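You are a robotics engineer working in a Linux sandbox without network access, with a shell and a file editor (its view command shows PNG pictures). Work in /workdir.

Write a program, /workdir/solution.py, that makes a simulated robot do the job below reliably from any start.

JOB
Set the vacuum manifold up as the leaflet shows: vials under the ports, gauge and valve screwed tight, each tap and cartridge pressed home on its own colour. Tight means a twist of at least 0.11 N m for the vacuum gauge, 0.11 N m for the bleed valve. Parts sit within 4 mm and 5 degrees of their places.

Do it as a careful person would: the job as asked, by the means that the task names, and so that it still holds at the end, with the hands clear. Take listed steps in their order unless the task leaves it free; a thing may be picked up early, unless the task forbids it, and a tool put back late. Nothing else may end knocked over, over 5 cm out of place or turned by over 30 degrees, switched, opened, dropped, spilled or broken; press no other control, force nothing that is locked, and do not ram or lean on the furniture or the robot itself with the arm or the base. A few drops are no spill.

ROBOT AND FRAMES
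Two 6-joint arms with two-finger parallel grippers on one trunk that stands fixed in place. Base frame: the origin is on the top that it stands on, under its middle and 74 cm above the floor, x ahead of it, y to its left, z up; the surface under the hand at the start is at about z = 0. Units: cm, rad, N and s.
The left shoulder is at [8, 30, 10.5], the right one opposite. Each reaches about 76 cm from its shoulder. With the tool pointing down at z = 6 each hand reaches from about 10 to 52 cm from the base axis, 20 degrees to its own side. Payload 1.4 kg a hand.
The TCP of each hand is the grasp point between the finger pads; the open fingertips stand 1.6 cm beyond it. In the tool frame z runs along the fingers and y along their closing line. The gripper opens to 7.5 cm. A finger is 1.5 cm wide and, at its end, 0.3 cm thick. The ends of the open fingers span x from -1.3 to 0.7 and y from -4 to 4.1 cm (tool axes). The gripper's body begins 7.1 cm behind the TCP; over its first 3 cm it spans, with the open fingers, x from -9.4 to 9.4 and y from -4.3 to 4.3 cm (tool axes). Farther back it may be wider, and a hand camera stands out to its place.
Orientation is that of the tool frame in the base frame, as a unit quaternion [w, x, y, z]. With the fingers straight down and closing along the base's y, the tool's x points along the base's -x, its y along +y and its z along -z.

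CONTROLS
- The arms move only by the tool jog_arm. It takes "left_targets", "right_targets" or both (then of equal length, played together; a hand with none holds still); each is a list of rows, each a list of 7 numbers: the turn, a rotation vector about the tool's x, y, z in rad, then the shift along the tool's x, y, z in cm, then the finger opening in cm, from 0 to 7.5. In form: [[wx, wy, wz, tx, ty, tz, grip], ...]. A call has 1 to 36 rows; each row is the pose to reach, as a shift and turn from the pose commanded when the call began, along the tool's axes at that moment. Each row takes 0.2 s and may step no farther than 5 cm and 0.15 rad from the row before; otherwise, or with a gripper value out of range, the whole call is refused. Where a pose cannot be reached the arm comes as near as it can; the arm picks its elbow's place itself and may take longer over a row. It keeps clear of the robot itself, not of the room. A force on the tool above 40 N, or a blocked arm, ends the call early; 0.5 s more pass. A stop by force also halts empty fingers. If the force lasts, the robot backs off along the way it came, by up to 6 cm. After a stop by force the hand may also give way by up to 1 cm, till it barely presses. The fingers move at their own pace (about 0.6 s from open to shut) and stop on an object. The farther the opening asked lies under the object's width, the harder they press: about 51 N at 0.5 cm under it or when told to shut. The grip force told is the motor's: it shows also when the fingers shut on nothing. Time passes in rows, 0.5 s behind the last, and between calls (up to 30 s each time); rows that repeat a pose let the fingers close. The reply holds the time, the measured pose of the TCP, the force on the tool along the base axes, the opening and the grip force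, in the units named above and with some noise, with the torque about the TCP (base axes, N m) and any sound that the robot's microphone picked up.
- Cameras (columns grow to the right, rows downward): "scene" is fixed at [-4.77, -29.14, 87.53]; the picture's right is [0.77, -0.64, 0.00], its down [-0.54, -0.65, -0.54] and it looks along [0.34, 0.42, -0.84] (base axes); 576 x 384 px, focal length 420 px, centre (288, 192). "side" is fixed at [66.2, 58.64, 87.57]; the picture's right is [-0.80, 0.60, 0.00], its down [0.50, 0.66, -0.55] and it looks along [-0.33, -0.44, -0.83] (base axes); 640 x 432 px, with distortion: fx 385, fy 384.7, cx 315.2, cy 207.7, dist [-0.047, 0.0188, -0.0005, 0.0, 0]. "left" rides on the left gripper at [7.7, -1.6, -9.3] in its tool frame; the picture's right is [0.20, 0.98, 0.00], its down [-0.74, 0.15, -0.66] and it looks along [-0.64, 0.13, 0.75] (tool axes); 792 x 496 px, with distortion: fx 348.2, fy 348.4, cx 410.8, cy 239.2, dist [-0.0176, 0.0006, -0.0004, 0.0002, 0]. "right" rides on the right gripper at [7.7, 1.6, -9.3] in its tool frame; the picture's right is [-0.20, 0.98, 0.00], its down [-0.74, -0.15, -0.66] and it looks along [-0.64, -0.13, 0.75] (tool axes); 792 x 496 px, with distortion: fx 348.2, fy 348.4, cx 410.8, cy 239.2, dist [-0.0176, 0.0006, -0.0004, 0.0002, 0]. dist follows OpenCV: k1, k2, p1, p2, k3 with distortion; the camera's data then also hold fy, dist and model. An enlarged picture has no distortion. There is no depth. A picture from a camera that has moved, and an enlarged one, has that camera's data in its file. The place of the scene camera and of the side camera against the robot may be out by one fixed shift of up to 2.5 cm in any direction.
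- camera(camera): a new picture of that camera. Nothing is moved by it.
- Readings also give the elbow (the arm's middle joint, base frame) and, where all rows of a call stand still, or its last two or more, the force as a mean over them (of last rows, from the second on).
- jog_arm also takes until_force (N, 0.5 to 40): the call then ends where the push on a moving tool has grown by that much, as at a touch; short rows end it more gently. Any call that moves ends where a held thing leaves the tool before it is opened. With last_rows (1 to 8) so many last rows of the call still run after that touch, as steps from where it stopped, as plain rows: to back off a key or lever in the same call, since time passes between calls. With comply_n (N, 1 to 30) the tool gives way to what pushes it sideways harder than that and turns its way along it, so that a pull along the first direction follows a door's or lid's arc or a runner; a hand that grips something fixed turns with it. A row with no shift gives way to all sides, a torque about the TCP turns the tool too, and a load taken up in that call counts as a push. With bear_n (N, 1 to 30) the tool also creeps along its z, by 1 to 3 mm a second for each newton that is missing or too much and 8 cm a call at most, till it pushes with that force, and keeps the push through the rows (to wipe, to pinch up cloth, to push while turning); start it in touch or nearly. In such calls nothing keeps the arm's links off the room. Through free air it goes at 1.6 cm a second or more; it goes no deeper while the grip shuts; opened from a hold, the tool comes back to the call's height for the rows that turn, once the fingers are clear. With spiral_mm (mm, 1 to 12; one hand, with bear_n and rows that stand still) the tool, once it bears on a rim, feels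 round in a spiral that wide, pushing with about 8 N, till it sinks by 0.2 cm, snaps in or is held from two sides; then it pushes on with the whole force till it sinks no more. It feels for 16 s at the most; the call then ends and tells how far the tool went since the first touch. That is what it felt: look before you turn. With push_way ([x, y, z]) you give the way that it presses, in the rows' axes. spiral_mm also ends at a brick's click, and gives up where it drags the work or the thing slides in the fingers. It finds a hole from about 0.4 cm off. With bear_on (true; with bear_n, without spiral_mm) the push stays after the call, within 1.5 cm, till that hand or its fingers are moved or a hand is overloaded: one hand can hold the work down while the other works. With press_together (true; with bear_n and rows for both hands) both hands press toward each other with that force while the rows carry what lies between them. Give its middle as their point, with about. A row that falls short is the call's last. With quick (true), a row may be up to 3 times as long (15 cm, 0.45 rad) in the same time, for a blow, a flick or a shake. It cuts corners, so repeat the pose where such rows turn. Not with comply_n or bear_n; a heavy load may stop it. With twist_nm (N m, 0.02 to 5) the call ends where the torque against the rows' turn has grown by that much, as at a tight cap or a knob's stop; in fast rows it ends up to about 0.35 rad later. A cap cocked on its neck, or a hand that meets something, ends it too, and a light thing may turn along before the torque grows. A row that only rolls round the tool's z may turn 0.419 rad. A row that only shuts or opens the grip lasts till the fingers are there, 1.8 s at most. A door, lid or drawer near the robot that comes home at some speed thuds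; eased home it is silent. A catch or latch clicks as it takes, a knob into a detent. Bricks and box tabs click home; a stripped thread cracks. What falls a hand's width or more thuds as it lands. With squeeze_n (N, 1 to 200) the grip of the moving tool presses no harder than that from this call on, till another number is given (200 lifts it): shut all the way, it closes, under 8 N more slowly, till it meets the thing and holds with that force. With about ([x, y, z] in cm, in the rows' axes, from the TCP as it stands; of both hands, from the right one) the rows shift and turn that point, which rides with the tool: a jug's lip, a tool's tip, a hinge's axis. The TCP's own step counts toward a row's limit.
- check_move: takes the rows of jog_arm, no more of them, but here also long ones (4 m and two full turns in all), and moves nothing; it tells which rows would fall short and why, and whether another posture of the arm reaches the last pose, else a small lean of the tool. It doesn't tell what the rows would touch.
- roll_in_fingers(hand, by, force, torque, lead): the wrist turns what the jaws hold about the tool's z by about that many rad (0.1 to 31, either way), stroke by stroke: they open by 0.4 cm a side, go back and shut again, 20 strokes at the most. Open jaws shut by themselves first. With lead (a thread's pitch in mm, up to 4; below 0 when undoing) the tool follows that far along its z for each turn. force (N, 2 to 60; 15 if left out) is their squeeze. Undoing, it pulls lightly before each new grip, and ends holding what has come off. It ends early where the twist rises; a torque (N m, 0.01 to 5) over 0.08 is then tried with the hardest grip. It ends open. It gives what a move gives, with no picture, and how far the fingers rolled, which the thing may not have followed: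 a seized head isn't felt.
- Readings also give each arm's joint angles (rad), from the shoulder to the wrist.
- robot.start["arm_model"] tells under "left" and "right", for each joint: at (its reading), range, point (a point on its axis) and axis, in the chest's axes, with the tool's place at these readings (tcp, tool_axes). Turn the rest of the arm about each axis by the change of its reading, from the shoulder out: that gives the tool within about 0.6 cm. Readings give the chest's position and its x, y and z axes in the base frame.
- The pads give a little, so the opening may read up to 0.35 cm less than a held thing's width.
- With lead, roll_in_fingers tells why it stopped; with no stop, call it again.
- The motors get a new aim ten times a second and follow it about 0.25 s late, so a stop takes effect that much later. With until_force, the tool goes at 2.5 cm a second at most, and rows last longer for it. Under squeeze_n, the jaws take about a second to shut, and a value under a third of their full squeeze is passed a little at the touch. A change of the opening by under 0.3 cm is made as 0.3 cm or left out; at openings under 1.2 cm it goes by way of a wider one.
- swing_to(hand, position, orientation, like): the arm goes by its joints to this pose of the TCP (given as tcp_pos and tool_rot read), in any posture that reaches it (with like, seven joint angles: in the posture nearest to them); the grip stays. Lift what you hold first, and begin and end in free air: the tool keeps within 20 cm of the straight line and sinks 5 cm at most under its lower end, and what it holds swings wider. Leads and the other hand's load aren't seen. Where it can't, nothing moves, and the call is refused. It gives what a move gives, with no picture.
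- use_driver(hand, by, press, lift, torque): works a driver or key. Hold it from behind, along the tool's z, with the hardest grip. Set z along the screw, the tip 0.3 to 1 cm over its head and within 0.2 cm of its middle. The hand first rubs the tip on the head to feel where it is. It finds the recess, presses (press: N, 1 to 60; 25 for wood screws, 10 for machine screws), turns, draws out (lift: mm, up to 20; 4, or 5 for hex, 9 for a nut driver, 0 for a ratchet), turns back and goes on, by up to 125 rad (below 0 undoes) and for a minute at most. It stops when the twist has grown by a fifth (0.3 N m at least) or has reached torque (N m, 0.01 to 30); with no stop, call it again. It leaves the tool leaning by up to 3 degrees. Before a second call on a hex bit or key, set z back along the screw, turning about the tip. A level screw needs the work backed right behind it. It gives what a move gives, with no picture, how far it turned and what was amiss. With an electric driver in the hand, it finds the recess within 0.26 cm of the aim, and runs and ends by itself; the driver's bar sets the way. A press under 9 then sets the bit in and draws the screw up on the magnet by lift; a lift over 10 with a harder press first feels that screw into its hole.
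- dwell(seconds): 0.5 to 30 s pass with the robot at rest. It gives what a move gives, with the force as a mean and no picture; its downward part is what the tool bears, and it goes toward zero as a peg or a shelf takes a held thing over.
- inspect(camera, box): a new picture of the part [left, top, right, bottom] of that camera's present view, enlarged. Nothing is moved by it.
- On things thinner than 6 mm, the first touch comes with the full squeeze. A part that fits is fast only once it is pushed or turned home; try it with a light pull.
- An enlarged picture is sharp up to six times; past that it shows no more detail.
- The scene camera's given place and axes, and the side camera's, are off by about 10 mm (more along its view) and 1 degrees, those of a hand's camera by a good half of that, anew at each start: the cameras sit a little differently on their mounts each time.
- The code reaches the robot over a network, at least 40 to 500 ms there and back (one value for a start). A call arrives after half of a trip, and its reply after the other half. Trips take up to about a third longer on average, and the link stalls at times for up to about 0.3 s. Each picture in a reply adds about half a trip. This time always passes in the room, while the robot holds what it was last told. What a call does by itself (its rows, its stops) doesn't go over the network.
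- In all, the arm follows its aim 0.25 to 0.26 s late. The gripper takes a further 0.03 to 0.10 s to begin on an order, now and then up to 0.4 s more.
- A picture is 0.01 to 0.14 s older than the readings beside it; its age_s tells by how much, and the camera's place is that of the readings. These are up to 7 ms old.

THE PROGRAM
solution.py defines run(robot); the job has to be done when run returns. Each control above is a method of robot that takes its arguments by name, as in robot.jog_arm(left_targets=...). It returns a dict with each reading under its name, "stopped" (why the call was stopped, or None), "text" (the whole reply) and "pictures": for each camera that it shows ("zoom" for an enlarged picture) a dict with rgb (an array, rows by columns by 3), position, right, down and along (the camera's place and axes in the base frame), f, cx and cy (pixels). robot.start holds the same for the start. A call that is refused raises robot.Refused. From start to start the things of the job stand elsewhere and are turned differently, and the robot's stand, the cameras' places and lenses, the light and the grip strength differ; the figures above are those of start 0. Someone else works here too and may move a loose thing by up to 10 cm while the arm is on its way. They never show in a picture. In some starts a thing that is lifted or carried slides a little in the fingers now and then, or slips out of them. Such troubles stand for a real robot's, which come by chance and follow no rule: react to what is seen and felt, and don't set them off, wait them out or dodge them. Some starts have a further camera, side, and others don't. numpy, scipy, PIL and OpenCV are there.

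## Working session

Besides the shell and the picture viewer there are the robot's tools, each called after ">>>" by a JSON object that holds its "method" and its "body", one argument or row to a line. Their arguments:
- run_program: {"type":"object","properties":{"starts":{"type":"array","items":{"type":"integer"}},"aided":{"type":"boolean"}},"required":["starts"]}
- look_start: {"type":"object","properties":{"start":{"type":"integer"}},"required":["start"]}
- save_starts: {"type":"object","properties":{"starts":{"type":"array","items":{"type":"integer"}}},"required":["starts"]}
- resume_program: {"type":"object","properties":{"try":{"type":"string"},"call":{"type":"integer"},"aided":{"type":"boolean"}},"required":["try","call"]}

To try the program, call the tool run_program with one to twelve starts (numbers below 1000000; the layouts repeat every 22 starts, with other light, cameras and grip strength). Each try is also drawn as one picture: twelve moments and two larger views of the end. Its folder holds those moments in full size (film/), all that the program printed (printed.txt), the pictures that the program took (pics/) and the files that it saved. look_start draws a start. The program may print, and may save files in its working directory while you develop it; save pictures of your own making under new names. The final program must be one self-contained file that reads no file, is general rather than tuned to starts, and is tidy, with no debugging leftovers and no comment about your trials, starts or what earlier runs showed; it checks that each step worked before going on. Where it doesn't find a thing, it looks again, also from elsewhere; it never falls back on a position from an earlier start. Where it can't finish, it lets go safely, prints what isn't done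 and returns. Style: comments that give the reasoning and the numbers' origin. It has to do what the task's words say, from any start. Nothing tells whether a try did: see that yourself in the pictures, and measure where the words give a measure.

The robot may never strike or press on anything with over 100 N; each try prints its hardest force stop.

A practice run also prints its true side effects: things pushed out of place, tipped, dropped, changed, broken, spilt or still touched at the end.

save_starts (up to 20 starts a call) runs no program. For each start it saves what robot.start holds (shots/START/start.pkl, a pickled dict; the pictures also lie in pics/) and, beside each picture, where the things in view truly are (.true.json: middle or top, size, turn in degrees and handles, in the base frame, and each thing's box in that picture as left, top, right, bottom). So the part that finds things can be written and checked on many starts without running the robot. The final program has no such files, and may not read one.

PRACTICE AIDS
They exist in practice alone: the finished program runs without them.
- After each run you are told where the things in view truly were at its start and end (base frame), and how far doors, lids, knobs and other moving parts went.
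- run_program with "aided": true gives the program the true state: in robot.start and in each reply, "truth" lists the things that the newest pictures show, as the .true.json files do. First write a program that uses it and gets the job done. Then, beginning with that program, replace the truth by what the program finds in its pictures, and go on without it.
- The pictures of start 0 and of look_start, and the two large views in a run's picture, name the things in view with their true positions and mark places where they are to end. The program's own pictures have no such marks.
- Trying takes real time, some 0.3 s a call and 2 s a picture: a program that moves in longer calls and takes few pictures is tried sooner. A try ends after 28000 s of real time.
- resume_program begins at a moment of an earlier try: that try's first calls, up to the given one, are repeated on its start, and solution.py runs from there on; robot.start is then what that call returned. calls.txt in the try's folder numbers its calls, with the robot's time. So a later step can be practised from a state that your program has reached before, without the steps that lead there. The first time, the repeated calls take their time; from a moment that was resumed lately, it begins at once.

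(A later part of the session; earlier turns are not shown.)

```bash
cd /workdir; cat src/b_vision.py
```

```text
from a_geom import *  #dev


# ======================================================================================
# Pictures, shapes, and the fit of a shape's edges to pictures
# ======================================================================================

# Brightness and two colour differences. They are linear in R, G, B, so blur does not move an edge.
OPPONENT = np.array([[1 / 3, 1 / 3, 1 / 3], [0.7, -0.7, 0], [0.4, 0.4, -0.8]], np.float32)
# What lies inside an edge, against outside. The fourth channel is the faint green of glass.
LIGHT, DARK, GLASS, ANY = np.eye(4)[0], -np.eye(4)[0], np.eye(4)[3], np.zeros(4)


def tint(rgb):
    v = OPPONENT @ np.array(rgb, float)
    return unit([0, v[1], v[2], 0])


COLOURS = {"red": tint([175, 30, 30]), "yellow": tint([205, 165, 25]), "green": tint([30, 125, 60]),
           "blue": tint([25, 65, 165]), "purple": tint([105, 45, 150])}       # in the ports' order
BRASS = tint([170, 115, 20])


class Picture:
    """One picture with its camera's data. pose is the best knowledge of where the camera stood."""

    def __init__(self, data, balance=None):
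        self.rgb = data["rgb"]
        self.f, self.fy = data["f"], data.get("fy", data["f"])
        self.centre = np.array([data["cx"], data["cy"]])
        self.dist = np.array(data.get("dist", np.zeros(5)), float)
        self.given = self.pose = trued(pose(np.array([data["right"], data["down"], data["along"]]).T, data["position"]))
        self.size = np.array(self.rgb.shape[1::-1])
        self.balance = self.grey_balance() if balance is None else balance
        self.side = self.q = self.opening = None

    def grey_balance(self):
        """Gains that make the bench, which fills most of a picture, grey."""
        px = self.rgb[::6, ::6].reshape(-1, 3).astype(float)
        grey = (px.min(1) > 0.6 * px.max(1)) & (px.max(1) < 250) & (px.mean(1) > np.percentile(px.mean(1), 40))
        middle = np.median(px[grey], 0) if grey.sum() > 50 else np.ones(3)
        return (middle.mean() / middle).astype(np.float32)

    @property
    def image(self):
        return channels(self).astype(np.float32) / 32

    def at(self, uv):
        return sample(channels(self), uv).astype(np.float32) / 32

    def pixels(self, P):
        """Pixels of points given in the camera's frame."""
        z = np.maximum(P[..., 2], 0.3)
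        x, y = np.clip(P[..., 0] / z, -3, 3), np.clip(P[..., 1] / z, -3, 3)
        k1, k2, p1, p2, _ = self.dist
        r = x * x + y * y
        g = 1 + r * (k1 + k2 * r)
        return np.stack([self.f * (x * g + 2 * p1 * x * y + p2 * (r + 2 * x * x)),
                         self.fy * (y * g + p1 * (r + 2 * y * y) + 2 * p2 * x * y)], -1) + self.centre

    def project(self, P):
        return self.pixels((np.asarray(P, float) - self.pose[:3, 3]) @ self.pose[:3, :3])

    def inside(self, uv, border=3):
        return ((uv > border) & (uv < self.size - 1 - border)).all(-1)

    def rays(self, uv):
        K = np.array([[self.f, 0, self.centre[0]], [0, self.fy, self.centre[1]], [0, 0, 1]])
        xy = cv2.undistortPoints(np.asarray(uv, float).reshape(-1, 1, 2), K, self.dist)[:, 0]
        return unit(np.c_[xy, np.ones(len(xy))] @ self.pose[:3, :3].T)

    def on_level(self, uv, z):
        d = self.rays(uv)
        return self.pose[:3, 3] + d * ((z - self.pose[2, 3]) / np.minimum(d[:, 2], -0.02))[:, None]


@functools.lru_cache(maxsize=32)
def channels(picture):
    """Brightness, two colour differences and the tint of glass, in 32nds to save memory."""
    smooth = cv2.GaussianBlur(picture.rgb.astype(np.float32), (0, 0), 0.7)
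    # Glass is about 4 % greener than what lies behind it. The logarithm makes that the same in the shade.
    logs = cv2.log(cv2.transform(cv2.GaussianBlur(smooth, (0, 0), 1.1), np.c_[np.diag(picture.balance), [8] * 3]))
    green = np.clip(cv2.transform(logs, np.float32([[-0.6, 1, -0.4]])), -0.05, 0.12) * 700
    return (cv2.merge([cv2.transform(smooth, OPPONENT * picture.balance), green]) * 32).astype(np.int16)


def sample(image, uv):
    """The image's values at pixels uv (rows x columns x 2), interpolated."""
    return cv2.remap(image, np.ascontiguousarray(uv, np.float32), None, cv2.INTER_LINEAR,
                     borderMode=cv2.BORDER_REPLICATE)


class Solid:
    """A box, or a cone along z, round the origin of M. planes: rows (normal, offset) that bound it there."""

    def __init__(self, M, half, planes, is_round):
        self.M, self.half, self.planes, self.is_round = M, np.asarray(half, float), planes, is_round
        self.centre, self.radius = M[:3, 3], norm(self.half[is_round:])
        self.normals = planes[:, :3] @ M[:3, :3].T
        self.offsets = planes[:, 3] + self.normals @ self.centre
        self.extent = np.minimum(np.abs(M[:3, :3]) @ self.half, self.radius)

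    def moved(self, M):
        return Solid(M @ self.M, self.half, self.planes, self.is_round)

    def gap(self, P):
        """Distance of points from the body (a cone counts with its wide end); below 0 inside."""
        d = np.abs((P - self.centre) @ self.M[:3, :3])
        if self.is_round:
            d = np.stack([np.hypot(d[..., 0], d[..., 1]), d[..., 2]], -1)
        d = d - self.half[self.is_round:]
        return norm(np.maximum(d, 0), axis=-1) + np.minimum(d.max(-1), 0)

    def entry(self, P, eye, skin):
        """What share of the way from eye to each point lies before the body, shrunk by skin (1: all of it)."""
        slope = (P - eye) @ self.normals.T
        t = (self.offsets - skin - self.normals @ eye) / np.where(np.abs(slope) < 1e-9, 1e-9, slope)
        enter = np.where(slope < 0, t, 0).max(-1, initial=0)
        return np.where(enter < np.where(slope >= 0, t, 1).min(-1, initial=1), enter, 1)


def box(x, y, z):
    low, high = np.array([x, y, z], float).T
    half = (high - low) / 2
    return Solid(shift(low + half), half, np.c_[np.r_[np.eye(3), -np.eye(3)], np.r_[half, half]], 0)


def cone(z0, z1, r0, r1=None, x=0.0, y=0.0):
    r1 = r0 if r1 is None else r1
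    a, r, h = np.arange(16) * PI / 8, max(r0, r1), (z1 - z0) / 2
    sides = unit(np.c_[np.cos(a), np.sin(a), np.full(16, (r0 - r1) / (2 * h))])
    planes = np.c_[np.r_[sides, [EZ, -EZ]], np.r_[np.full(16, sides[0, 0] * (r0 + r1) / 2), h, h]]
    return Solid(shift(x, y, z0 + h), [r, r, h], planes, 1)


def rod(a, b, radius):
    return cone(0, norm(b - a), radius).moved(frame(b - a, [0.3, 0.5, 0.1], a))


def free_sight(solids, P, eye, skin=0.03):
    """What share of the way from eye to each point is free."""
    out, ray = np.ones(len(P)), P - eye
    length = np.maximum((ray * ray).sum(1), 1e-9)
    for s in solids:
        to = s.centre - eye
        along = ray @ to
        t = np.clip(along / length, 0, out)
        near = np.flatnonzero(to @ to - t * (2 * along - t * length) < s.radius ** 2)
        if len(near):
            out[near] = np.minimum(out[near], s.entry(P[near], eye, skin))
    return out


def hidden(solids, P, eye, skin=0.03):
    return free_sight(solids, P, eye, skin) < 1


# An edge is a table with a row for each point on it: place, tangent, the way out, what lies inside.
NO_EDGES = np.zeros((0, 13))


def edge_rows(P, tangent, out, look):
    return np.hstack([np.broadcast_to(v, (len(P), np.shape(v)[-1])) for v in (P, tangent, out, look)])


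def moved_edges(M, rows):
    return np.hstack([apply(M, rows[:, :3]), rows[:, 3:6] @ M[:3, :3].T, rows[:, 6:9] @ M[:3, :3].T, rows[:, 9:]])


def line(a, b, n, out=EZ, look=ANY):
    a, b = np.array(a, float), np.array(b, float)
    return edge_rows(a + np.outer((np.arange(n) + 0.5) / n, b - a), unit(b - a), out, look)


def circle(x, y, z, r, n, look=ANY):
    a = (np.arange(n) + 0.5) * 2 * PI / n
    out = np.c_[np.cos(a), np.sin(a), np.zeros(n)]
    return edge_rows([x, y, z] + r * out, np.cross(EZ, out), out, look)


def rectangle(x, y, z, nx, ny, look=ANY, corner=0.3):
    """A level rectangle, without its corners, which are rounded."""
    return np.vstack([line([x[0] + corner, y[k], z], [x[1] - corner, y[k], z], nx, (2 * k - 1) * EY, look)
                      for k in (0, 1)] +
                     [line([x[k], y[0] + corner, z], [x[k], y[1] - corner, z], ny, (2 * k - 1) * EX, look)
                      for k in (0, 1)])


def flanks(eye, z0, z1, r0, r1, n, look=ANY, x=0.0, y=0.0):
    """The two outlines of a cone along z, as seen from eye."""
    v = eye - [x, y, z0]
    cos = (r0 + (r1 - r0) / (z1 - z0) * v[2]) / max(np.hypot(v[0], v[1]), 1e-6)
    if abs(cos) >= 0.98:
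        return NO_EDGES
    rows = []
    for a in np.arctan2(v[1], v[0]) + np.arccos(cos) * np.array([-1, 1]):
        out = np.array([np.cos(a), np.sin(a), 0])
        rows.append(line([x, y, z0] + r0 * out, [x, y, z1] + r1 * out, n, out, look))
    return np.vstack(rows)


class Shape:
    """A thing's solids and edges in its own frame. curved(eye) gives the edges that depend on the view;
    faint is the least contrast that counts as an edge."""

    def __init__(self, solids, edges=(), curved=None, faint=1.0, clear=False):
        self.solids, self.curved, self.faint, self.clear = list(solids), curved, faint, clear
        self.edges = np.vstack([NO_EDGES, *edges])

    def seen_from(self, eye):
        rows = self.edges if self.curved is None else np.vstack([self.edges, self.curved(eye)])
        return rows if self.clear else rows[~hidden(self.solids, rows[:, :3], eye)]

    def placed(self, M):
        return [s.moved(M) for s in self.solids]


class Outline:
    """The edges of a shape at pose M that a picture should show: pixels, normals and looks."""

    def __init__(self, picture, shape, M, screens=()):
        self.picture, self.faint = picture, shape.faint
        rows = shape.seen_from(apply(inv(M), picture.pose[:3, 3]))
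        self.all = len(rows)
        to_camera = inv(picture.pose) @ M
        P = apply(to_camera, rows[:, :3])
        keep = (P[:, 2] > 2) & picture.inside(picture.pixels(P))
        keep[keep] = ~hidden(screens, apply(M, rows[keep, :3]), picture.pose[:3, 3], -0.1)
        self.rows = rows[keep]
        self.points, self.look = self.rows[:, :3], self.rows[:, 9:]
        self.scale = picture.f / P[keep, 2].mean() if keep.any() else 1         # px for a cm
        self.place(M)

    def place(self, M):
        to_camera = inv(self.picture.pose) @ M
        self.uv, along, out = self.picture.pixels(apply(to_camera, np.vstack(
            [self.points, self.points + 0.01 * self.rows[:, 3:6], self.points + 0.01 * self.rows[:, 6:9]]))
        ).reshape(3, -1, 2)
        normal = unit((along - self.uv)[:, ::-1] * [1, -1])
        self.normal = normal * np.where((normal * (out - self.uv)).sum(1) < 0, -1, 1)[:, None]

    def contrast(self, reach, step=0.5):
        """How well the picture shows each edge at offsets along its normal (1: a fair edge)."""
        gap = max(1, round(1 / step))
        offsets = np.arange(-round(reach / step) - gap, round(reach / step) + gap + 1) * step
        v = self.picture.at(self.uv[:, None] + offsets[:, None] * self.normal[:, None])
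        change = v[:, :-2 * gap] - v[:, 2 * gap:]
        strength = np.where(self.look.any(1)[:, None], (change * self.look[:, None]).sum(2),
                            norm(change[..., :3], axis=2))
        # A fair edge steps by 5 % of the brightness round it, and by more than the grain.
        return offsets[gap:-gap], strength / (2.5 + 0.05 * v[:, gap:-gap, 0]) / self.faint

    def match(self, reach):
        """For each point the offset (px) of the edge that it most likely is, and whether there is one."""
        offsets, c = self.contrast(reach + 0.5, max(0.5, reach / 16))
        peak = (c[:, 1:-1] >= c[:, :-2]) & (c[:, 1:-1] > c[:, 2:]) & (c[:, 1:-1] > 1)
        merit = peak * np.sqrt(np.abs(c[:, 1:-1])) * np.exp(-0.5 * (offsets[1:-1] / (0.7 * reach)) ** 2)
        k, i = np.arange(len(c)), merit.argmax(1) + 1
        a, b, d = c[k, i - 1], c[k, i], c[k, i + 1]
        fine = 0.5 * (a - d) / np.minimum(a - 2 * b + d, -1e-6) * (offsets[1] - offsets[0])
        return offsets[i] + np.clip(fine, -1, 1), peak.any(1)

    def jacobian(self, M):
        """Pixels along the normal for each unit of a twist in the shape's frame."""
        to_camera = inv(self.picture.pose) @ M
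        P = apply(to_camera, self.points)
        g = self.normal * self.picture.f / P[:, 2:]
        g = np.c_[g, -(g * P[:, :2]).sum(1) / P[:, 2]] @ to_camera[:3, :3]
        return np.c_[np.cross(self.points, g), g]


class Fit:
    """pose; info: what the pictures tell about it; seen: edge points in view; score: the share found."""

    def __init__(self, M, info, seen, score):
        self.pose, self.info, self.seen, self.score = M, info, seen, score


def fit(shape, M, pictures, prior, reaches, screens=lambda picture: (), mean=None):
    """Move a shape from M till its edges lie on the pictures' edges. prior: covariance round mean (or M).
    reaches: how far (cm, but 2 px at least) an edge is sought in each round."""
    mean = M if mean is None else mean
    stiffness = np.linalg.inv(prior)
    for n, reach in enumerate(reaches):
        if n % 2 == 0:
            outlines = [o for o in (Outline(p, shape, M, screens(p)) for p in pictures) if len(o.points) > 3]
        if not outlines:
            return Fit(M, np.zeros((6, 6)), 0, 0.0)
        rows, seen = [], 0
        for o in outlines:
            o.place(M)
            pixels = np.clip(reach * o.scale, 2, 60)
            offset, ok = o.match(pixels)
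            rows.append(np.c_[o.jacobian(M), offset, np.full(len(ok), pixels)][ok])
            seen += len(ok)
        rows = np.vstack(rows)
        J, error, pixels = rows[:, :6], rows[:, 6], rows[:, 7]
        back, x = to_twist(inv(M) @ mean), np.zeros(6)
        # Neighbouring points err alike, so each counts as no better than 1.5 px.
        for width in (0.5, 0.35, 0.25, 0.25, 0.25):
            weight = 1 / (1 + ((error - J @ x) / (width * pixels)) ** 2) ** 2 / np.maximum(1.5, pixels / 2) ** 2
            info = J.T @ (J * weight[:, None])
            x = np.linalg.solve(info + stiffness, J.T @ (weight * error) + stiffness @ back)
        M = M @ from_twist(x)
    return Fit(trued(M), info, seen, (np.abs(error - J @ x) < pixels / 2).sum() / seen)


def narrowing(first, last):
    """Reaches for a fit, each two thirds of the one before."""
    return np.geomspace(max(first, last), last, 2 + int(np.log(max(first / last, 1)) / 0.4))


def slide(shape, M, picture, reach, screens=(), keep=1):
    """Poses that show the shape slid across the picture (by up to reach cm) onto the best matches."""
    o = Outline(picture, shape, M, screens)
    if len(o.points) < 8:
        return [M]
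    reach *= o.scale
    step = max(1.5, reach / 14)
    grid = np.arange(-reach, reach + 0.1, step)
    moves = np.stack(np.meshgrid(grid, grid), -1).reshape(-1, 2)
    pick = slice(None, None, max(1, len(o.points) // 150))
    uv, normal, look = o.uv[pick] + moves[:, None], o.normal[pick] * step * 0.8, o.look[pick]
    a, b = picture.at(uv - normal), picture.at(uv + normal)
    c = np.where(look.any(1), ((a - b) * look).sum(2), 0.6 * norm((a - b)[..., :3], axis=2))
    merit = np.tanh(np.maximum(c, -2) / (2.5 + 0.025 * (a + b)[..., 0]) / (3 * shape.faint)).mean(1)
    out = []
    for _ in range(keep):
        best = moves[merit.argmax()]
        merit[norm(moves - best, axis=1) < 3 * step] = -1
        out.append(shift(picture.pose[:3, :2] @ best / o.scale) @ M)
    return out
```

```bash
cd /workdir; cat src/d_calib.py src/e_world.py
```

```text
from c_shapes import *  #dev


# ======================================================================================
# Self-calibration. The readings come from the motors, so the hand is degrees and
# millimetres off them. Every sighting of a thing ties the arm's flaws to that thing's
# pose; least squares over all sightings gives both.
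# ======================================================================================

# The hand cameras as the pictures' data place them on the tool.
MOUNTS = {"left": from_twist([-0.600, -0.488, 1.3035, 7.77, -1.59, -9.345]),
          "right": from_twist([-0.516, -0.631, 1.6895, 7.79, 1.60, -9.24])}


def flaw_prior():
    """Each flaw's mean and spread: a joint's zero is off by degrees, a link hardly at all, and all arms sag alike."""
    sizes = [np.r_[np.radians([0.4, 0.5, 2.0]), 0.5, 0.5, 0.4]]
    sizes += [np.r_[np.radians(np.where(np.arange(3) == axis, 2.5, 0.12)), 0.05, 0.05, 0.05] for axis in AXES[1:]]
    sizes = np.concatenate(sizes + [np.r_[np.radians([0.5] * 3), 0.5, 0.5, 0.8], np.full(3, 0.006)])
    mean = np.zeros(len(sizes))
    mean[[1, 5, 42, 43, 44]] = -0.015, -0.26, 0.012, -0.006, 0.010
    return mean, sizes


class ArmModel:
    """One arm as it really is. x: a twist before each joint, one of the camera, the sag of three joints."""

    MEAN, SPREAD = flaw_prior()

    def __init__(self, side):
        self.side = side
        self.set(self.MEAN)

    def set(self, x):
        self.x = x
        self.flaws = from_twist(x[:36].reshape(6, 6))
        self.mount = MOUNTS[self.side] @ from_twist(x[36:42])

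    @staticmethod
    def weight(q):
        """The lever of the hand's weight about shoulder, elbow and wrist, as a share of its largest."""
        lean = np.sin(np.cumsum(q[..., 1:4], -1)) * [UPPER, FORE, 15]
        return np.cumsum(lean[..., ::-1], -1)[..., ::-1] / [66, 40, 15]

    def frames(self, q):
        q = np.array(q, float)
        q[..., 1:4] += self.x[42:] * self.weight(q)
        return chain(self.side, q, self.flaws)

    def tool(self, q):
        return self.frames(q)[-1]

    def camera(self, q):
        return self.tool(q) @ self.mount

    def solve(self, M, rounds=3):
        """Joint readings at which the tool truly is at M, and the room to the limits."""
        q, room = inverse(self.side, M)
        for _ in range(rounds):
            q, room = inverse(self.side, forward(self.side, q) @ inv(self.tool(q)) @ M)
        return q, room

    def camera_jacobian(self, q):
        """The camera's pose, and its motion (a twist in the base frame) for each unit of x."""
        F = self.frames(q)
        camera = F[-1] @ self.mount
        before = [np.broadcast_to(np.eye(4), camera.shape)] + F[:5]
        parts = [adjoint(M @ shift(LINKS[j] * [1, SIDES[self.side], 1]) @ self.flaws[j]) for j, M in enumerate(before)]
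        sag = np.stack([parts[j][..., 1] for j in (1, 2, 3)], -1) * self.weight(q)[..., None, :]
        return camera, np.concatenate(parts + [adjoint(camera), sag], -1)


class Mark:
    """A thing that stands still and level on the bench."""

    def __init__(self, M):
        self.pose = flat(*M[:2, 3], yaw_of(M))

    def prior(self):
        return flat(*self.pose[:2, 3], yaw_of(self.pose)), np.linalg.inv(spread([0.03, 0.03, 60], [30, 30, 0.02]))


class Survey:
    """Both arms' flaws and the marks' poses, from all sightings so far."""

    # What the model leaves unexplained of a hand's pose.
    REST = spread(0.1, 0.035)

    def __init__(self):
        self.arms = {side: ArmModel(side) for side in SIDES}
        self.size = len(ArmModel.SPREAD)
        self.sightings = {side: [] for side in SIDES}
        self.finger_sightings = {side: [] for side in SIDES}
        self.marks = []
        self.covariance = np.diag(np.tile(ArmModel.SPREAD ** 2, 2))

    def add(self, picture, mark, result):
        """result: the fit of the mark's shape to that picture alone."""
        seen = inv(picture.pose) @ result.pose
        A = adjoint(inv(self.arms[picture.side].mount @ seen))
        play = np.linalg.inv(A @ self.REST @ A.T)
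        weight = result.info - result.info @ np.linalg.solve(result.info + play, result.info)
        self.sightings[picture.side].append((picture.q, mark, seen, weight))
        if mark not in self.marks:
            self.marks.append(mark)

    def add_fingers(self, picture, result):
        self.finger_sightings[picture.side].append((inv(picture.pose) @ result.pose, result.info))

    def columns(self, side):
        return np.arange(self.size) + self.size * list(SIDES).index(side)

    def solve(self, rounds=2):
        n = 2 * self.size
        for _ in range(rounds):
            H, g = np.zeros((n + 6 * len(self.marks),) * 2), np.zeros(n + 6 * len(self.marks))

            def take(columns, J, W, error):
                # A sighting that is far out is most likely a false one: it counts the less for it.
                W = W / (1 + error @ W @ error / 30)
                H[np.ix_(columns, columns)] += J.T @ W @ J
                g[columns] -= J.T @ W @ error

            for k, mark in enumerate(self.marks):
                mean, W = mark.prior()
                at = slice(n + 6 * k, n + 6 * k + 6)
                H[at, at] += W
                g[at] -= W @ to_twist(inv(mean) @ mark.pose)
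            for side, arm in self.arms.items():
                own = self.columns(side)
                H[own, own] += ArmModel.SPREAD ** -2
                g[own] -= (arm.x - ArmModel.MEAN) * ArmModel.SPREAD ** -2
                for seen, W in self.finger_sightings[side]:
                    take(own[36:42], -adjoint(arm.mount), W, to_twist(inv(arm.mount @ seen)))
                if self.sightings[side]:
                    q, marks, seen, weights = zip(*self.sightings[side])
                    cameras, J = arm.camera_jacobian(np.array(q))
                    poses = np.array([m.pose for m in marks])
                    errors, J = to_twist(inv(cameras @ np.array(seen)) @ poses), -adjoint(inv(poses)) @ J
                    for i, mark in enumerate(marks):
                        take(np.r_[own, n + 6 * self.marks.index(mark) + np.arange(6)], np.c_[J[i], np.eye(6)],
                             weights[i], errors[i])
            self.covariance = np.linalg.inv(H)
            step = self.covariance @ g
            for side, arm in self.arms.items():
                arm.set(arm.x + step[self.columns(side)])
            for k, mark in enumerate(self.marks):
                mark.pose = mark.pose @ from_twist(step[n + 6 * k:n + 6 * k + 6])

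    def doubt(self, side, q, M, mark=None):
        """Covariance (in its own frame) of where a thing at M lies against the hand in the postures q."""
        arm = self.arms[side]
        camera, J = arm.camera_jacobian(q)
        J, columns = -adjoint(inv(M)) @ J, self.columns(side)
        first = 2 * self.size + 6 * (self.marks.index(mark) if mark in self.marks else len(self.covariance))
        if first < len(self.covariance):
            J = np.concatenate([J, np.broadcast_to(np.eye(6), J.shape[:-1] + (6,))], -1)
            columns = np.r_[columns, first + np.arange(6)]
        A = adjoint(inv(M) @ camera @ inv(arm.mount))
        return J @ self.covariance[np.ix_(columns, columns)] @ J.swapaxes(-1, -2) + A @ self.REST @ A.swapaxes(-1, -2)

    def update(self, picture):
        """Give a hand's picture the camera pose that the present calibration tells."""
        picture.pose = self.arms[picture.side].camera(picture.q)
        return picture
from d_calib import *  #dev


# ======================================================================================
# The things on the bench, the hand as a cloud of balls, and the room between them
# ======================================================================================

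class Thing:
    """Something on the bench. pose is None while it is not known where it is."""

    def __init__(self, name, shape, kind=None, colour=None):
        self.name, self.shape, self.kind, self.colour = name, shape, kind or name, colour
        self.holder = self.grip = None      # the arm that has it, and the tool's pose in the thing's frame
        self.width = 0.0                    # between the jaws that hold it
        self.pose = self.mark = None
        self.failed = []                    # hands and tool poses with which a try went wrong
        self.score = 0.0                    # the share of its edges that showed when it was found

    @property
    def pose(self):
        return self._pose

    @pose.setter
    def pose(self, M):
        self._pose, self.solids = None, []
        if M is not None:
            self._pose = trued(M)
            self.solids, self.last_seen = self.shape.placed(self._pose), M[:3, 3]

    def balls(self):
        """Balls (x, y, z, radius) that fill its solids, or for a plate line its rim."""
        out = []
        for s in self.shape.solids:
            a, b, h = s.half
            if not s.is_round:
                r = min(h, 0.5)
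                P = rectangle(span(max(a - r, 0)), span(max(b - r, 0)), r - h, int(a * 2) + 1, int(b * 2) + 1, corner=-0.2)
            elif h < 0.6 * a:
                r = max(h, 0.2)
                P = circle(0, 0, 0, max(a - r, 0), 10)
            else:
                r, P = a, line([0, 0, min(a / 2 - h, -0.01)], [0, 0, max(h - a / 2, 0.01)], int(2 * h / a))
            out.append(np.c_[apply(s.M, P[:, :3]), np.full(len(P), r)])
        return np.vstack(out)


# A finger's outline, measured in the hand's own pictures: z, its edge toward -x, and its thickness there.
# The other edge is straight, at x = 0.74, and the pad is flat.
FINGER = np.array([[-6.7, -9.4, 2.4], [-5.5, -9.4, 2.4], [-3.7, -5.0, 1.6], [-1.5, -2.8, 0.7], [0.1, -1.35, 0.42],
                   [1.07, -0.54, 0.27], [TIP, -0.3, 0.25]])
FINGER_BACK = 0.74


def finger_balls():
    """One finger, with its pad in the plane y = 0."""
    out, z = [], TIP - 0.125
    while z > -6:
        edge, thick = (np.interp(z, FINGER[:, 0], FINGER[:, k]) for k in (1, 2))
        r = thick / 2
        count = 2 + int((FINGER_BACK - edge - thick) / max(thick, 0.4))
        out += [(x, r, z, r) for x in np.linspace(edge + r, FINGER_BACK - r, count)]
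        if r > 0.25:        # the balls round the edges off: put the edges back
            out += [(edge + 0.1, 0.1, z, 0.1), (FINGER_BACK - 0.1, thick - 0.1, z, 0.1), (FINGER_BACK - 0.1, 0.1, z, 0.1)]
        z -= 0.3 + 0.3 * thick
    return np.array(out)


FINGER_BALLS = finger_balls()


@functools.lru_cache(maxsize=64)
def hand_balls(side, opening):
    """Fingers, rail, motor and camera. What is far from the fingertips is made fatter, as it errs more."""
    y = -2.0 * SIDES[side]
    rail = [(x, v, -7.9, 1.5) for x in np.linspace(-8.5, -0.3, 6) for v in np.linspace(-3.2, 3.2, 5)]
    motor = [(-4.4, 0, z, 3.6) for z in (-11.5, -14, -16.6)] + [(-8.3, v, -10, 1.8) for v in (-1.5, 1.5)]
    camera = [(x, y + v, z, 1.6) for x, z in ((8.6, -10.5), (9.7, -11.5), (8.6, -12.2)) for v in (-1.1, 1.1)]
    stalk = [(x, y * x / 9, -12, 2.0) for x in (0.5, 3, 5.5)]
    fingers = [(FINGER_BALLS + [0, opening / 2, 0, 0]) * [1, s, 1, 1] for s in (-1, 1)]
    balls = np.vstack([*fingers, rail, motor, camera, stalk])
    balls[:, 3] += 0.03 * np.maximum(-1.5 - balls[:, 2], 0)
    return balls


@functools.lru_cache(maxsize=64)
def hand_solids(opening):
    """What of the hand hides things from a camera."""
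    out = [box((-9.6, 0.8), span(4), (-9, -6.7)), cone(-20, -9, 3.2, x=-4.4)]
    for z0, z1 in ((0.5, TIP), (-0.3, 0.5), (-1.5, -0.3), (-2.6, -1.5), (-3.8, -2.6), (-6.7, -3.8)):
        edge, thick = (np.interp(z0, FINGER[:, 0], FINGER[:, k]) for k in (1, 2))
        out += [box((edge, FINGER_BACK), span(thick / 2, s * (opening + thick) / 2), (z0, z1)) for s in (-1, 1)]
    return out


def room_between(solids, P, radii, cap):
    """The least gap, up to cap, between the solids and each set of balls (P: sets x balls x 3)."""
    least = np.full(P.shape[:2], float(cap)).ravel()
    points, reach = P.reshape(-1, 3), np.tile(radii, len(P))
    low, high = (points - reach[:, None] - cap).T.copy(), (points + reach[:, None] + cap).T.copy()
    first, last = low.min(1, initial=np.inf), high.max(1, initial=-np.inf)
    for s in solids:
        a, b = s.centre - s.extent, s.centre + s.extent
        if (a < last).all() and (b > first).all():
            near = np.flatnonzero((low[2] < b[2]) & (low[1] < b[1]) & (high[1] > a[1]))
            near = near[(low[0, near] < b[0]) & (high[0, near] > a[0]) & (high[2, near] > a[2])]
            if len(near):
                least[near] = np.minimum(least[near], s.gap(points[near]) - reach[near])
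    return least.reshape(P.shape[:2]).min(1)


LINK_RADIUS = 4.6


def furniture():
    """The arms' feet and plates, and the scene camera's stand, as the side camera shows them."""
    out = [cone(0, 7, 6.5), rod(np.array([0, 0, 5.0]), np.array([-6, -6, 60]), 5)]
    for s in SIDES.values():
        out += [box((1, 10.8), span(10.5, 30 * s), (0, 1)), cone(0, 14, 5.2, x=6, y=30 * s)]
    return out


class World:
    def __init__(self):
        self.things, self.arms, self.fixed = {}, {}, furniture()

    def add(self, thing):
        self.things[thing.name] = thing
        return thing

    def solids(self, but=()):
        return [s for t in self.things.values() if t not in but and t.holder is None for s in t.solids]

    def screens(self, picture, but=()):
        """All that can hide a thing in this picture. Glass hides nothing."""
        return picture.robot + [s for t in self.things.values() if t not in but and t.holder is None
                                and t.kind not in ("tank", "vial", "unseen") for s in t.solids]

    def room(self, arm, Q, opening, cap=1.0, but=(), load=None):
        """The least gap round the arm in each of the postures Q, and the height of the hand's lowest point.
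        load: balls that it carries (tool frame)."""
        F = arm.model.frames(Q)
        balls = hand_balls(arm.side, round(float(opening), 1))
        balls = balls if load is None else np.vstack([balls, load])
        P = apply(F[-1], balls[:, :3])
        shoulder, elbow, wrist, hand = (F[k][:, None, :3, 3] for k in (1, 2, 3, 4))
        t = np.linspace(0, 1, 7)[:, None]
        links = np.concatenate([shoulder + t[3:] * (elbow - shoulder), elbow + t[1:] * (wrist - elbow), hand], 1)
        others = [s for other in self.arms.values() if other is not arm and other not in but
                  for q in (other.q, *other.planned) for s in other.solids(1.5, q)]
        gap = room_between(self.fixed + others + self.solids(but), np.concatenate([P, links], 1),
                           np.r_[balls[:, 3], np.full(links.shape[1], LINK_RADIUS)], cap)
        # The hand, and above all its camera, can also meet its own arm.
        big = (balls[:, 3] > 1) & (balls[:, 3] < 3)
        for a, b, size in ((shoulder, elbow, LINK_RADIUS), (elbow, wrist, LINK_RADIUS - 1)):
            along = np.clip(((P[:, big] - a) * (b - a)).sum(2) / ((b - a) ** 2).sum(2), 0, 1)
            own = norm(P[:, big] - a - along[..., None] * (b - a), axis=2) - balls[big, 3] - size
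            gap = np.minimum(gap, np.where(own.min(1) < 0, own.min(1), cap))
        return gap, (P[..., 2] - balls[:, 3] - 0.2 * (balls[:, 3] > 1)).min(1)
```

```bash
cd /workdir; cat src/f_arm.py src/g_plan.py
```

```text
from e_world import *  #dev


# ======================================================================================
# Moving a soft arm with friction to a fraction of a millimetre
# ======================================================================================

# Measured on the arms, joint by joint.
STIFFNESS = np.array([80, 80, 80, 10, 10, 10.0])                        # N m for each rad that a joint lags
FRICTION = np.array([0.008, 0.018, 0.015, 0.016, 0.014, 0.012])         # rad by which a moving joint trails
PLAY = np.array([0.0039, 0.001, 0.0004, 0.0012, 0.0015, 0.0021])        # rad by which a link trails its motor
JUMP = np.array([0.002, 0.008, 0.008, 0.002, 0.002, 0.003])             # less than this cannot be set right


class Trouble(Exception):
    """A step did not go as planned. The job looks again and tries anew."""


class NoWay(Trouble):
    """A move that cannot be made. Nothing has moved."""


class Arm:
    """q: the joints' angles less their play. aim: the joints of the pose that was last commanded."""

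    def __init__(self, robot, model):
        self.robot, self.model, self.side = robot, model, model.side
        self.bias, self.way = np.zeros(6), np.zeros(6)
        self.read = self.aim = joints_of(self.side, robot.start[self.side + "_joint angles"])
        self.grip, self.adrift, self.load = 7.5, True, None
        self.planned = []                   # postures that the other arm is to keep clear of
        self.take(robot.start)

    def take(self, reply):
        read = joints_of(self.side, reply[self.side + "_joint angles"])
        pull = (self.aim - self.bias - read) / FRICTION
        moved = read - self.read
        self.way = np.where((np.abs(pull) > 0.6) & (np.abs(moved) > 2 * PLAY), np.sign(pull),
                            np.clip(self.way + moved / PLAY, -1, 1))
        self.read, self.q = read, read - PLAY * self.way
        self.opening = reply[self.side + "_opening"]
        self.force = np.array(reply[self.side + "_wrist_force"])
        self.reply = reply

    @property
    def tool(self):
        return self.model.tool(self.q)

    def solids(self, margin=0.0, q=None):
        F = self.model.frames(self.q if q is None else q)
        out = [rod(F[k][:3, 3], F[k + 1][:3, 3], LINK_RADIUS + margin) for k in (1, 2, 3)]
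        out += [cone(-LINK_RADIUS - margin, LINK_RADIUS + margin, LINK_RADIUS + margin).moved(F[k]) for k in (2, 3, 4)]
        if margin:
            if self.load is not None:
                out += self.load.shape.placed(F[-1] @ inv(self.load.grip))
            return out + [box((-9.6 - margin, 11 + margin), span(6 + margin), (-17, TIP + margin)).moved(F[-1])]
        return out + [s.moved(F[-1]) for s in hand_solids(round(self.opening, 1)) + [box((0, 10.6), span(3.6), (-13, -9.7))]]

    def anchor(self, q=None):
        """Rows count from the commanded pose, which is not told after a stop. A swing sets it anew."""
        q = self.read if q is None else q
        M = forward(self.side, q)
        reply = self.robot.swing_to(hand=self.side, position=M[:3, 3].tolist(), like=reading_of(self.side, q),
                                    orientation=np.roll(Rotation.from_matrix(M[:3, :3]).as_quat(), 1).tolist())
        self.aim, self.bias = q, np.zeros(6)
        self.take(reply)
        self.adrift = np.abs(self.read - q).max() > 0.08

    def send(self, aims, **options):
        """Command these joint angles, one row each, with more rows between them where a step is too long."""
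        aims = np.vstack([self.aim, aims])
        while True:
            poses = forward(self.side, aims)
            steps = to_twist(inv(poses[:-1]) @ poses[1:])
            long = np.flatnonzero((norm(steps[:, :3], axis=1) > 0.135) | (norm(steps[:, 3:], axis=1) > 4.8))
            if not len(long):
                break
            aims = np.insert(aims, long + 1, (aims[long] + aims[long + 1]) / 2, 0)
        at = 0
        while at < len(aims) - 1:
            rows = to_twist(inv(poses[at]) @ poses[at:at + 37])
            fits = norm(np.diff(rows[:, :3], axis=0), axis=1) < 0.149      # far round, rotation vectors part faster
            rows = rows[1:1 + (len(fits) if fits.all() else fits.argmin())]
            reply = self.robot.jog_arm(**{self.side + "_targets": np.c_[rows, np.full(len(rows), self.grip)].tolist()},
                                       **options)
            at += len(rows)
            self.aim = aims[at]
            self.take(reply)
            if reply["stopped"]:
                self.aim, self.adrift = self.read + self.bias, True
                raise Trouble(f"the {self.side} arm stopped: {reply['stopped']}")

    def follow(self, Q, free=True):
        """Lead the joints through the angles Q. Each is led by as much as its friction makes it trail."""
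        lead = FRICTION + PLAY
        way, last, aims = np.clip((self.aim - self.bias - self.q) / lead, -1, 1), self.q, []
        start = self.q
        for q in Q:
            way, last = np.clip(way + (q - last) / (JUMP / 2), -1, 1), q
            aims.append(q + self.bias + lead * way)
        self.send(aims)
        if free:        # what a joint that has moved falls short now is sag: allow for it from here on
            sure = (np.abs(self.q - start) > 0.02) & (np.abs(way) > 0.99)
            self.bias = self.bias + np.where(sure, np.clip(Q[-1] - self.q, -0.03, 0.03) * 0.6, 0)

    def line(self, M, step=0.5):
        """Joint angles along the straight line from the tool's pose to M."""
        move = to_twist(inv(self.tool) @ M)
        count = int(max(norm(move[3:]) / step, norm(move[:3]) / (0.08 * step))) + 1
        Q, room = self.model.solve(self.tool @ from_twist(np.outer(np.arange(1, count + 1) / count, move)))
        if room[-1] < -0.01:
            raise NoWay(f"the {self.side} arm cannot reach there")
        return np.clip(Q, Q_LOW, Q_HIGH)

    def move(self, M, step=0.5, free=True):
        self.follow(self.line(M, step), free)

    def settle(self, M, point, within=0.04, tries=5):
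        """Bring a point on the tool to where it is at the tool pose M, above all sideways.
        Shoulder and elbow jump rather than creep, so the other joints make up their small errors."""
        weights = np.array([40, 40, 40, 30, 30, 8.0])
        for _ in range(tries):
            error = np.r_[to_twist(M @ inv(self.tool))[:3], apply(M, point) - apply(self.tool, point)]
            if norm(error[3:5]) < within and abs(error[5]) < 4 * within and norm(error[:3]) < 0.025:
                break
            J = jacobian(self.side, self.q, point)
            free = np.abs(np.linalg.lstsq(J, error, rcond=1e-4)[0]) > JUMP * [0, 1, 1, 0, 0, 0]
            step = np.zeros(6)
            step[free] = np.linalg.lstsq(np.vstack([J[:, free] * weights[:, None], 10 * np.eye(free.sum())]),
                                         np.r_[error * weights, np.zeros(free.sum())], rcond=None)[0]
            before, lead = self.q, FRICTION + PLAY
            moving = np.abs(step) > JUMP / 4
            self.send([np.where(moving, before + step + self.bias + lead * np.sign(step), self.aim)] * 2)
            self.bias = self.bias + np.where(moving, np.clip(before + step - self.q, -0.004, 0.004) * 0.6, 0)
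        return apply(M, point) - apply(self.tool, point)

    def push(self, force, point, rows=4):
        """Press with a force (N, base axes) at a point on the tool, which is in touch. Each joint is
        wound up by its own torque, so no part of the push goes sideways."""
        torque = jacobian(self.side, self.q, point)[3:].T @ force / 100
        aim = self.q + self.bias + torque / STIFFNESS + np.clip(torque / STIFFNESS / 0.01, -1, 1) * FRICTION * 0.5
        self.send(np.vstack([self.aim + np.outer(np.arange(1, rows + 1) / rows, aim - self.aim), aim]))

    def relax(self, rows=3):
        self.send(self.aim + np.outer(np.arange(1, rows + 1) / rows, self.q + self.bias - self.aim))

    def set_grip(self, opening, squeeze=None):
        self.grip = float(np.clip(opening, 0, 7.5))
        self.send([self.aim] * 2, **({} if squeeze is None else {"squeeze_n": squeeze}))
from f_arm import *  #dev


# ======================================================================================
# Ways through the air
# ======================================================================================

AIR, HEADROOM = 1.5, 9.5        # gap kept on the way; height kept, so that a vial that was moved is still cleared
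RANDOM = np.random.default_rng(0)


def carried(arm):
    if arm.load is None:
        return None
    return np.c_[apply(inv(arm.load.grip), arm.load.balls[:, :3]), arm.load.balls[:, 3]]


def distances(side, Q):
    """Way (cm) of the hand's outer points from each posture to the next."""
    P = apply(forward(side, Q), [[0, 0, 4], [10, 0, -11], [-9, 0, -8]])
    return norm(np.diff(P, axis=0), axis=2).max(1)


def between(side, a, b, step=1.5):
    rough = a + np.outer(np.linspace(0, 1, 9), b - a)
    return a + np.outer(np.linspace(0, 1, int(8 * distances(side, rough).max() / step) + 2), b - a)


def freedom(world, arm, Q, opening):
    gap, low = world.room(arm, Q, opening, AIR, load=carried(arm))
    return np.stack([gap, np.minimum(low, HEADROOM)], 1)


def route(world, arm, start, goal, opening):
    """Postures from start to goal that keep clear. Near its ends a way may be as tight as these are.
    Where the straight way is blocked, two random trees grow from the ends till they meet."""
    ends = freedom(world, arm, np.array([start, goal]), opening)
    at_ends = forward(arm.side, np.array([start, goal]))[:, :3, 3]
    size = np.array([1.5, 1.5, 1.2, 0.8, 0.8, 0.6])         # how much each joint moves the hand

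    def advance(a, b, margin):
        """The way from a to b, and how many of its postures are clear."""
        Q = between(arm.side, a, b)
        tools = forward(arm.side, Q)
        away = norm(tools[:, None, :3, 3] - at_ends, axis=2)
        need = (ends - [0.05, 0.3] + np.maximum(away - 2, 0)[..., None] * [0.08, 0.25] * margin).min(1)
        clear = (freedom(world, arm, Q, opening) >= np.minimum(need, margin * np.array([AIR, HEADROOM])) - 0.01).all(1)
        again, reach = inverse(arm.side, tools)     # the robot is told poses, so each must give its posture back
        clear &= (np.abs(again - Q).max(1) < 0.01) & (reach > -0.03)
        return Q, np.argmin(np.r_[True, clear[1:], False])

    def linked(a, b, margin):
        Q, count = advance(a, b, margin)
        return count == len(Q)

    if linked(start, goal, 1):
        return between(arm.side, start, goal)
    trees = [[[start]], [[goal]]]       # each node is kept as the whole way to it
    for n in range(500):
        margin = 1 if n < 120 else 0.5
        near, far = trees[n % 2], trees[1 - n % 2]
        # Most free ways have the arm raised.
        aim = start + RANDOM.uniform() * (goal - start) + RANDOM.normal([0, -0.4, -0.1, -0.1, 0, 0], 0.25 + n / 600)
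        way = min(near, key=lambda way: norm((way[-1] - aim) * size)) if n % 3 else near[RANDOM.integers(len(near))]
        Q, count = advance(way[-1], np.clip(aim, Q_LOW + 0.05, Q_HIGH - 0.05), margin)
        if count < 3:
            continue
        near.append(way + [Q[min(count, 14) - 1]])
        back = min(far, key=lambda way: norm((way[-1] - near[-1][-1]) * size))
        if linked(near[-1][-1], back[-1], margin):
            stops = (near[-1] + back[::-1])[::1 - 2 * (n % 2)]
            way = [0]
            while way[-1] < len(stops) - 1:         # skip the stops that are not needed
                way.append(next((k for k in range(len(stops) - 1, way[-1] + 1, -1)
                                 if linked(stops[way[-1]], stops[k], margin)), way[-1] + 1))
            return np.vstack([between(arm.side, stops[i], stops[j]) for i, j in zip(way, way[1:])])
    raise NoWay(f"no free way for the {arm.side} arm")


def column(world, arm, M, opening, way=EZ):
    """Postures from the tool pose M straight up (or along way), till the hand is in free air or can go no farther."""
    Q, reach = arm.model.solve(shift(np.outer(np.arange(0, 16, 0.7), way)) @ M)
    gap, low = freedom(world, arm, Q, opening).T
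    worse = (reach < min(0.03, reach[0] - 0.001)) | (gap < min(gap[0] - 0.15, 0.3))
    done = (gap >= AIR) & (low >= HEADROOM)
    return Q[:min(np.argmax(np.r_[worse, True]), np.argmax(np.r_[done, True]) + 1)]


def paced(side, Q, speed):
    """The rows (0.2 s each) that run through Q at speed cm a row, with a soft start and end."""
    way = np.r_[0, np.cumsum(np.maximum(distances(side, Q), 22 * np.abs(np.diff(Q, axis=0)).max(1)))]
    marks = [0.0]
    while marks[-1] < way[-1]:
        marks.append(marks[-1] + min(speed, 0.7 + 0.6 * marks[-1], 0.5 + 0.35 * (way[-1] - marks[-1])))
    return np.stack([np.interp(marks[1:] or [0], way, q) for q in Q.T], 1)


def travel(world, arm, M, opening=None, way=EZ):
    """Rise, cross over and come down (against way) to the tool pose M. An empty hand sets its opening aloft."""
    if arm.adrift:
        arm.anchor()
    widest = max(arm.opening, opening or 0)
    up, down = column(world, arm, arm.tool, arm.opening), column(world, arm, M, opening or arm.opening, way)[::-1]
    across = route(world, arm, up[-1], down[0], widest)
    if opening is not None and abs(opening - arm.grip) > 0.25:
        if len(up) > 1:
            arm.follow(paced(arm.side, up, 3))
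        up, arm.grip = up[-1:], float(opening)
    arm.follow(paced(arm.side, np.vstack([up, across, down]), 3.6))


def glide(world, arm, M, speed=2.0):
    """Go straight to a tool pose near by if that way is no tighter than its ends, else travel there."""
    if arm.adrift:
        arm.anchor()
    Q = arm.line(M, 0.7)
    gap, low = freedom(world, arm, np.vstack([arm.q, Q]), arm.grip).T
    if gap.min() < min(gap[0], gap[-1], 0.6) - 0.1 or low.min() < min(low[0], low[-1]) - 0.3 or len(Q) > 30 \
            or np.abs(np.diff(np.vstack([arm.q, Q]), axis=0)).max() > 0.25:
        return travel(world, arm, M)
    arm.follow(paced(arm.side, np.vstack([arm.q, Q]), speed))


# ======================================================================================
# Grips. A grip is the tool's pose in the thing's frame. Round parts take it from any side.
# ======================================================================================

# For each kind: the radius where it is held, heights for grips from the side and from the top, the squeeze (N).
# The deeper grips from the top are there because an upright hand reaches only 15 to 17 cm high.
HOLDS = {"tap": (0.56, [2.8, 3.05, 3.25], [2.9, 1.9], 45), "cartridge": (0.8, [2.8, 3.8, 4.8, 5.8], [], 45),
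         "vial": (0.8, [4.0, 5.5, 6.8], [6.7, 5.9], 18), "valve": (1.32, [2.35], [2.1, 1.0], 45),
         "gauge": (2.085, [2.4], [2.1, 1.0], 45), "rack": (None, [], [7.2, 5.9], 50), "cover": (None, [], [4.5], 50)}
PAD_END = np.array([[0.74, 1.15], [0.6, TIP], [-0.3, TIP], [-0.54, 1.07], [-1.35, 0.1]])      # x, z


def leaning_grip(slant, flip, height, pad):
    """The tool leans by slant from the part's axis toward its x. pad: the pads' point (x, z) on that axis."""
    sin, cos = np.sin(slant), np.cos(slant)
    return frame([-sin, 0, -cos], flip * np.array([-cos, 0, sin]), [0, 0, height]) @ shift(-pad[0], 0, -pad[1])


class Grips:
    """Some grips, each with its pose, the width between the jaws, its cost and how far it leans from the axis."""

    def __init__(self, rows, is_round):
        self.poses, self.widths, self.costs, self.slants = (np.array(v) for v in zip(*rows))
        self.turns = turn(EZ, np.arange(24 if is_round else 1) * PI / 12)


def grips_for(kind):
    radius, sides, tops, _ = HOLDS[kind]
    rows = []
    for flip in (1, -1):
        if radius is None:
            half, y = (2.02, 1.28) if kind == "rack" else (2.48, 1.8)
            rows += [(flat(0, y, k * PI / 2) @ leaning_grip(slant, flip, h, (0, 0.3)),
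                      2 * half if k % 2 else 1.1, slant + 1.5 * (k % 2), slant)
                     for k in range(4) for slant in np.radians([0, 10, 20, 30, 40]) for h in tops]
            continue
        for slant in np.radians([0, 10, 20, 30]):
            # A deep grip that leans meets the axis farther up the pads, at the part's top.
            rows += [(leaning_grip(slant, flip, tops[0], (0.1 - 0.35 * depth, 0.65 - depth)), 2 * radius, 0.2 * depth, slant)
                     for depth in tops[0] - np.array(tops)] if tops else []
        for slant in np.radians([42, 48, 56, 65, 77, 90, 105, 120, 135]):
            inward = np.array([flip * np.cos(slant), np.sin(slant)])
            # How far the fingers reach past the axis: no farther than the bench under a lying part lets them.
            for past in sorted({min(radius - 0.17, 1.0), min(radius - 0.17, 1.0) - 0.15 * (1 + (radius > 1))}):
                pad = np.array([0.1, 0.9])
                pad = pad + ((PAD_END @ inward).max() - past - pad @ inward) * inward
                rows += [(leaning_grip(slant, flip, h, pad), 2 * radius, 0.5 / past - 0.3, slant) for h in sides]
    return Grips(rows, radius is not None)


GRIPS = {kind: grips_for(kind) for kind in HOLDS}


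def present_grip(thing):
    """The grip that a thing is held in, turned about its axis so that it compares with those of GRIPS."""
    M, is_round = thing.grip, thing.kind not in ("rack", "cover")
    M = turn(EZ, np.arctan2(M[0, 1], M[1, 1]) * is_round) @ M
    return Grips([(M, thing.width, 0, angle_between(M[:3, 2], -EZ))], is_round)


class Options:
    """For each grip of a thing at M: the cost of its best side, with the tool's pose and the opening for it.

    The arm must reach there and lift higher. A hand that takes the thing has the thing in its way too.
    """

    def __init__(self, world, arm, thing, M, taking, lift, wanted=True, but=(), extra=None):
        grips = present_grip(thing) if thing.holder is arm and not taking else GRIPS[thing.kind]
        count = len(grips.poses)
        self.cost, self.tool, self.opening = np.full(count, np.inf), np.zeros((count, 4, 4)), np.zeros(count)
        style, side = (k.ravel() for k in np.meshgrid(np.flatnonzero(np.ones(count) * wanted), np.arange(len(grips.turns))))
        level = np.arctan2(M[2, 1], M[2, 0]) if len(grips.turns) > 1 else 0     # a lying part's side that is up
        local = turn(EZ, level) @ grips.turns[side] @ grips.poses[style]
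        tools = M @ local
        lean = np.abs(tools[:, 2, 1])       # of the closing line: jaws that lean press a lying part aside
        keep = (tools[:, 2, 2] < 0.05) & (lean < 0.45) & (inverse(arm.side, tools)[1] > -0.1)
        style, local, tools, lean = style[keep], local[keep], tools[keep], lean[keep]
        if not len(style):
            return
        Q, reach = arm.model.solve(tools, 2)
        reach = np.minimum(reach, arm.model.solve(shift(0, 0, lift) @ tools, 1)[1] + 0.03)
        cost = np.where(reach > 0.06, 0.12 / np.clip(reach, 0.06, 0.4) + 4 * lean, np.inf)
        cost += 0 if extra is None else extra(tools, Q)
        for hand, tried in thing.failed:        # what has gone wrong once is not tried in just the same way
            cost += 2 * (hand == arm.side) * (norm(to_twist(inv(tried) @ tools) * [8, 8, 8, 1, 1, 1], axis=1) < 2.5)
        width, gap, opening = grips.widths[style], np.full(len(style), -1.0), np.zeros(len(style))
        own = thing.shape.solids if taking else []
        for w in np.unique(width):
            k = np.flatnonzero(np.isfinite(cost) & (width == w))
            balls = hand_balls(arm.side, round(w, 1))
            k = k[(apply(tools[k], balls[:, :3])[..., 2] - balls[:, 3]).min(1) > 0.05]
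            if taking and len(k):       # the shut jaws must bear on nothing but the part's waist
                k = k[room_between(thing.shape.solids, apply(local[k], balls[:, :3]), balls[:, 3], 0.1) > -0.1]
            for spare in (0.25, 0.5, 0.9) if taking else (0.45,):
                if not len(k):
                    break
                now, low = world.room(arm, Q[k], w + 2 * spare, 0.9, [thing, *but, *world.arms.values()])
                balls = hand_balls(arm.side, round(w + 2 * spare, 1))
                now = np.minimum(now, room_between(own, apply(local[k], balls[:, :3]), balls[:, 3], 0.9))
                better = (now > gap[k]) & (low > 0.06)
                gap[k[better]], opening[k[better]] = now[better], w + 2 * spare
                k = k[better & (now > spare - 0.1)]
        cost += np.where(gap > 0.06, 0.4 / (np.abs(gap) + 0.04), np.inf)
        for k in np.argsort(-cost):
            self.cost[style[k]], self.tool[style[k]], self.opening[style[k]] = cost[k], tools[k], opening[k]
```

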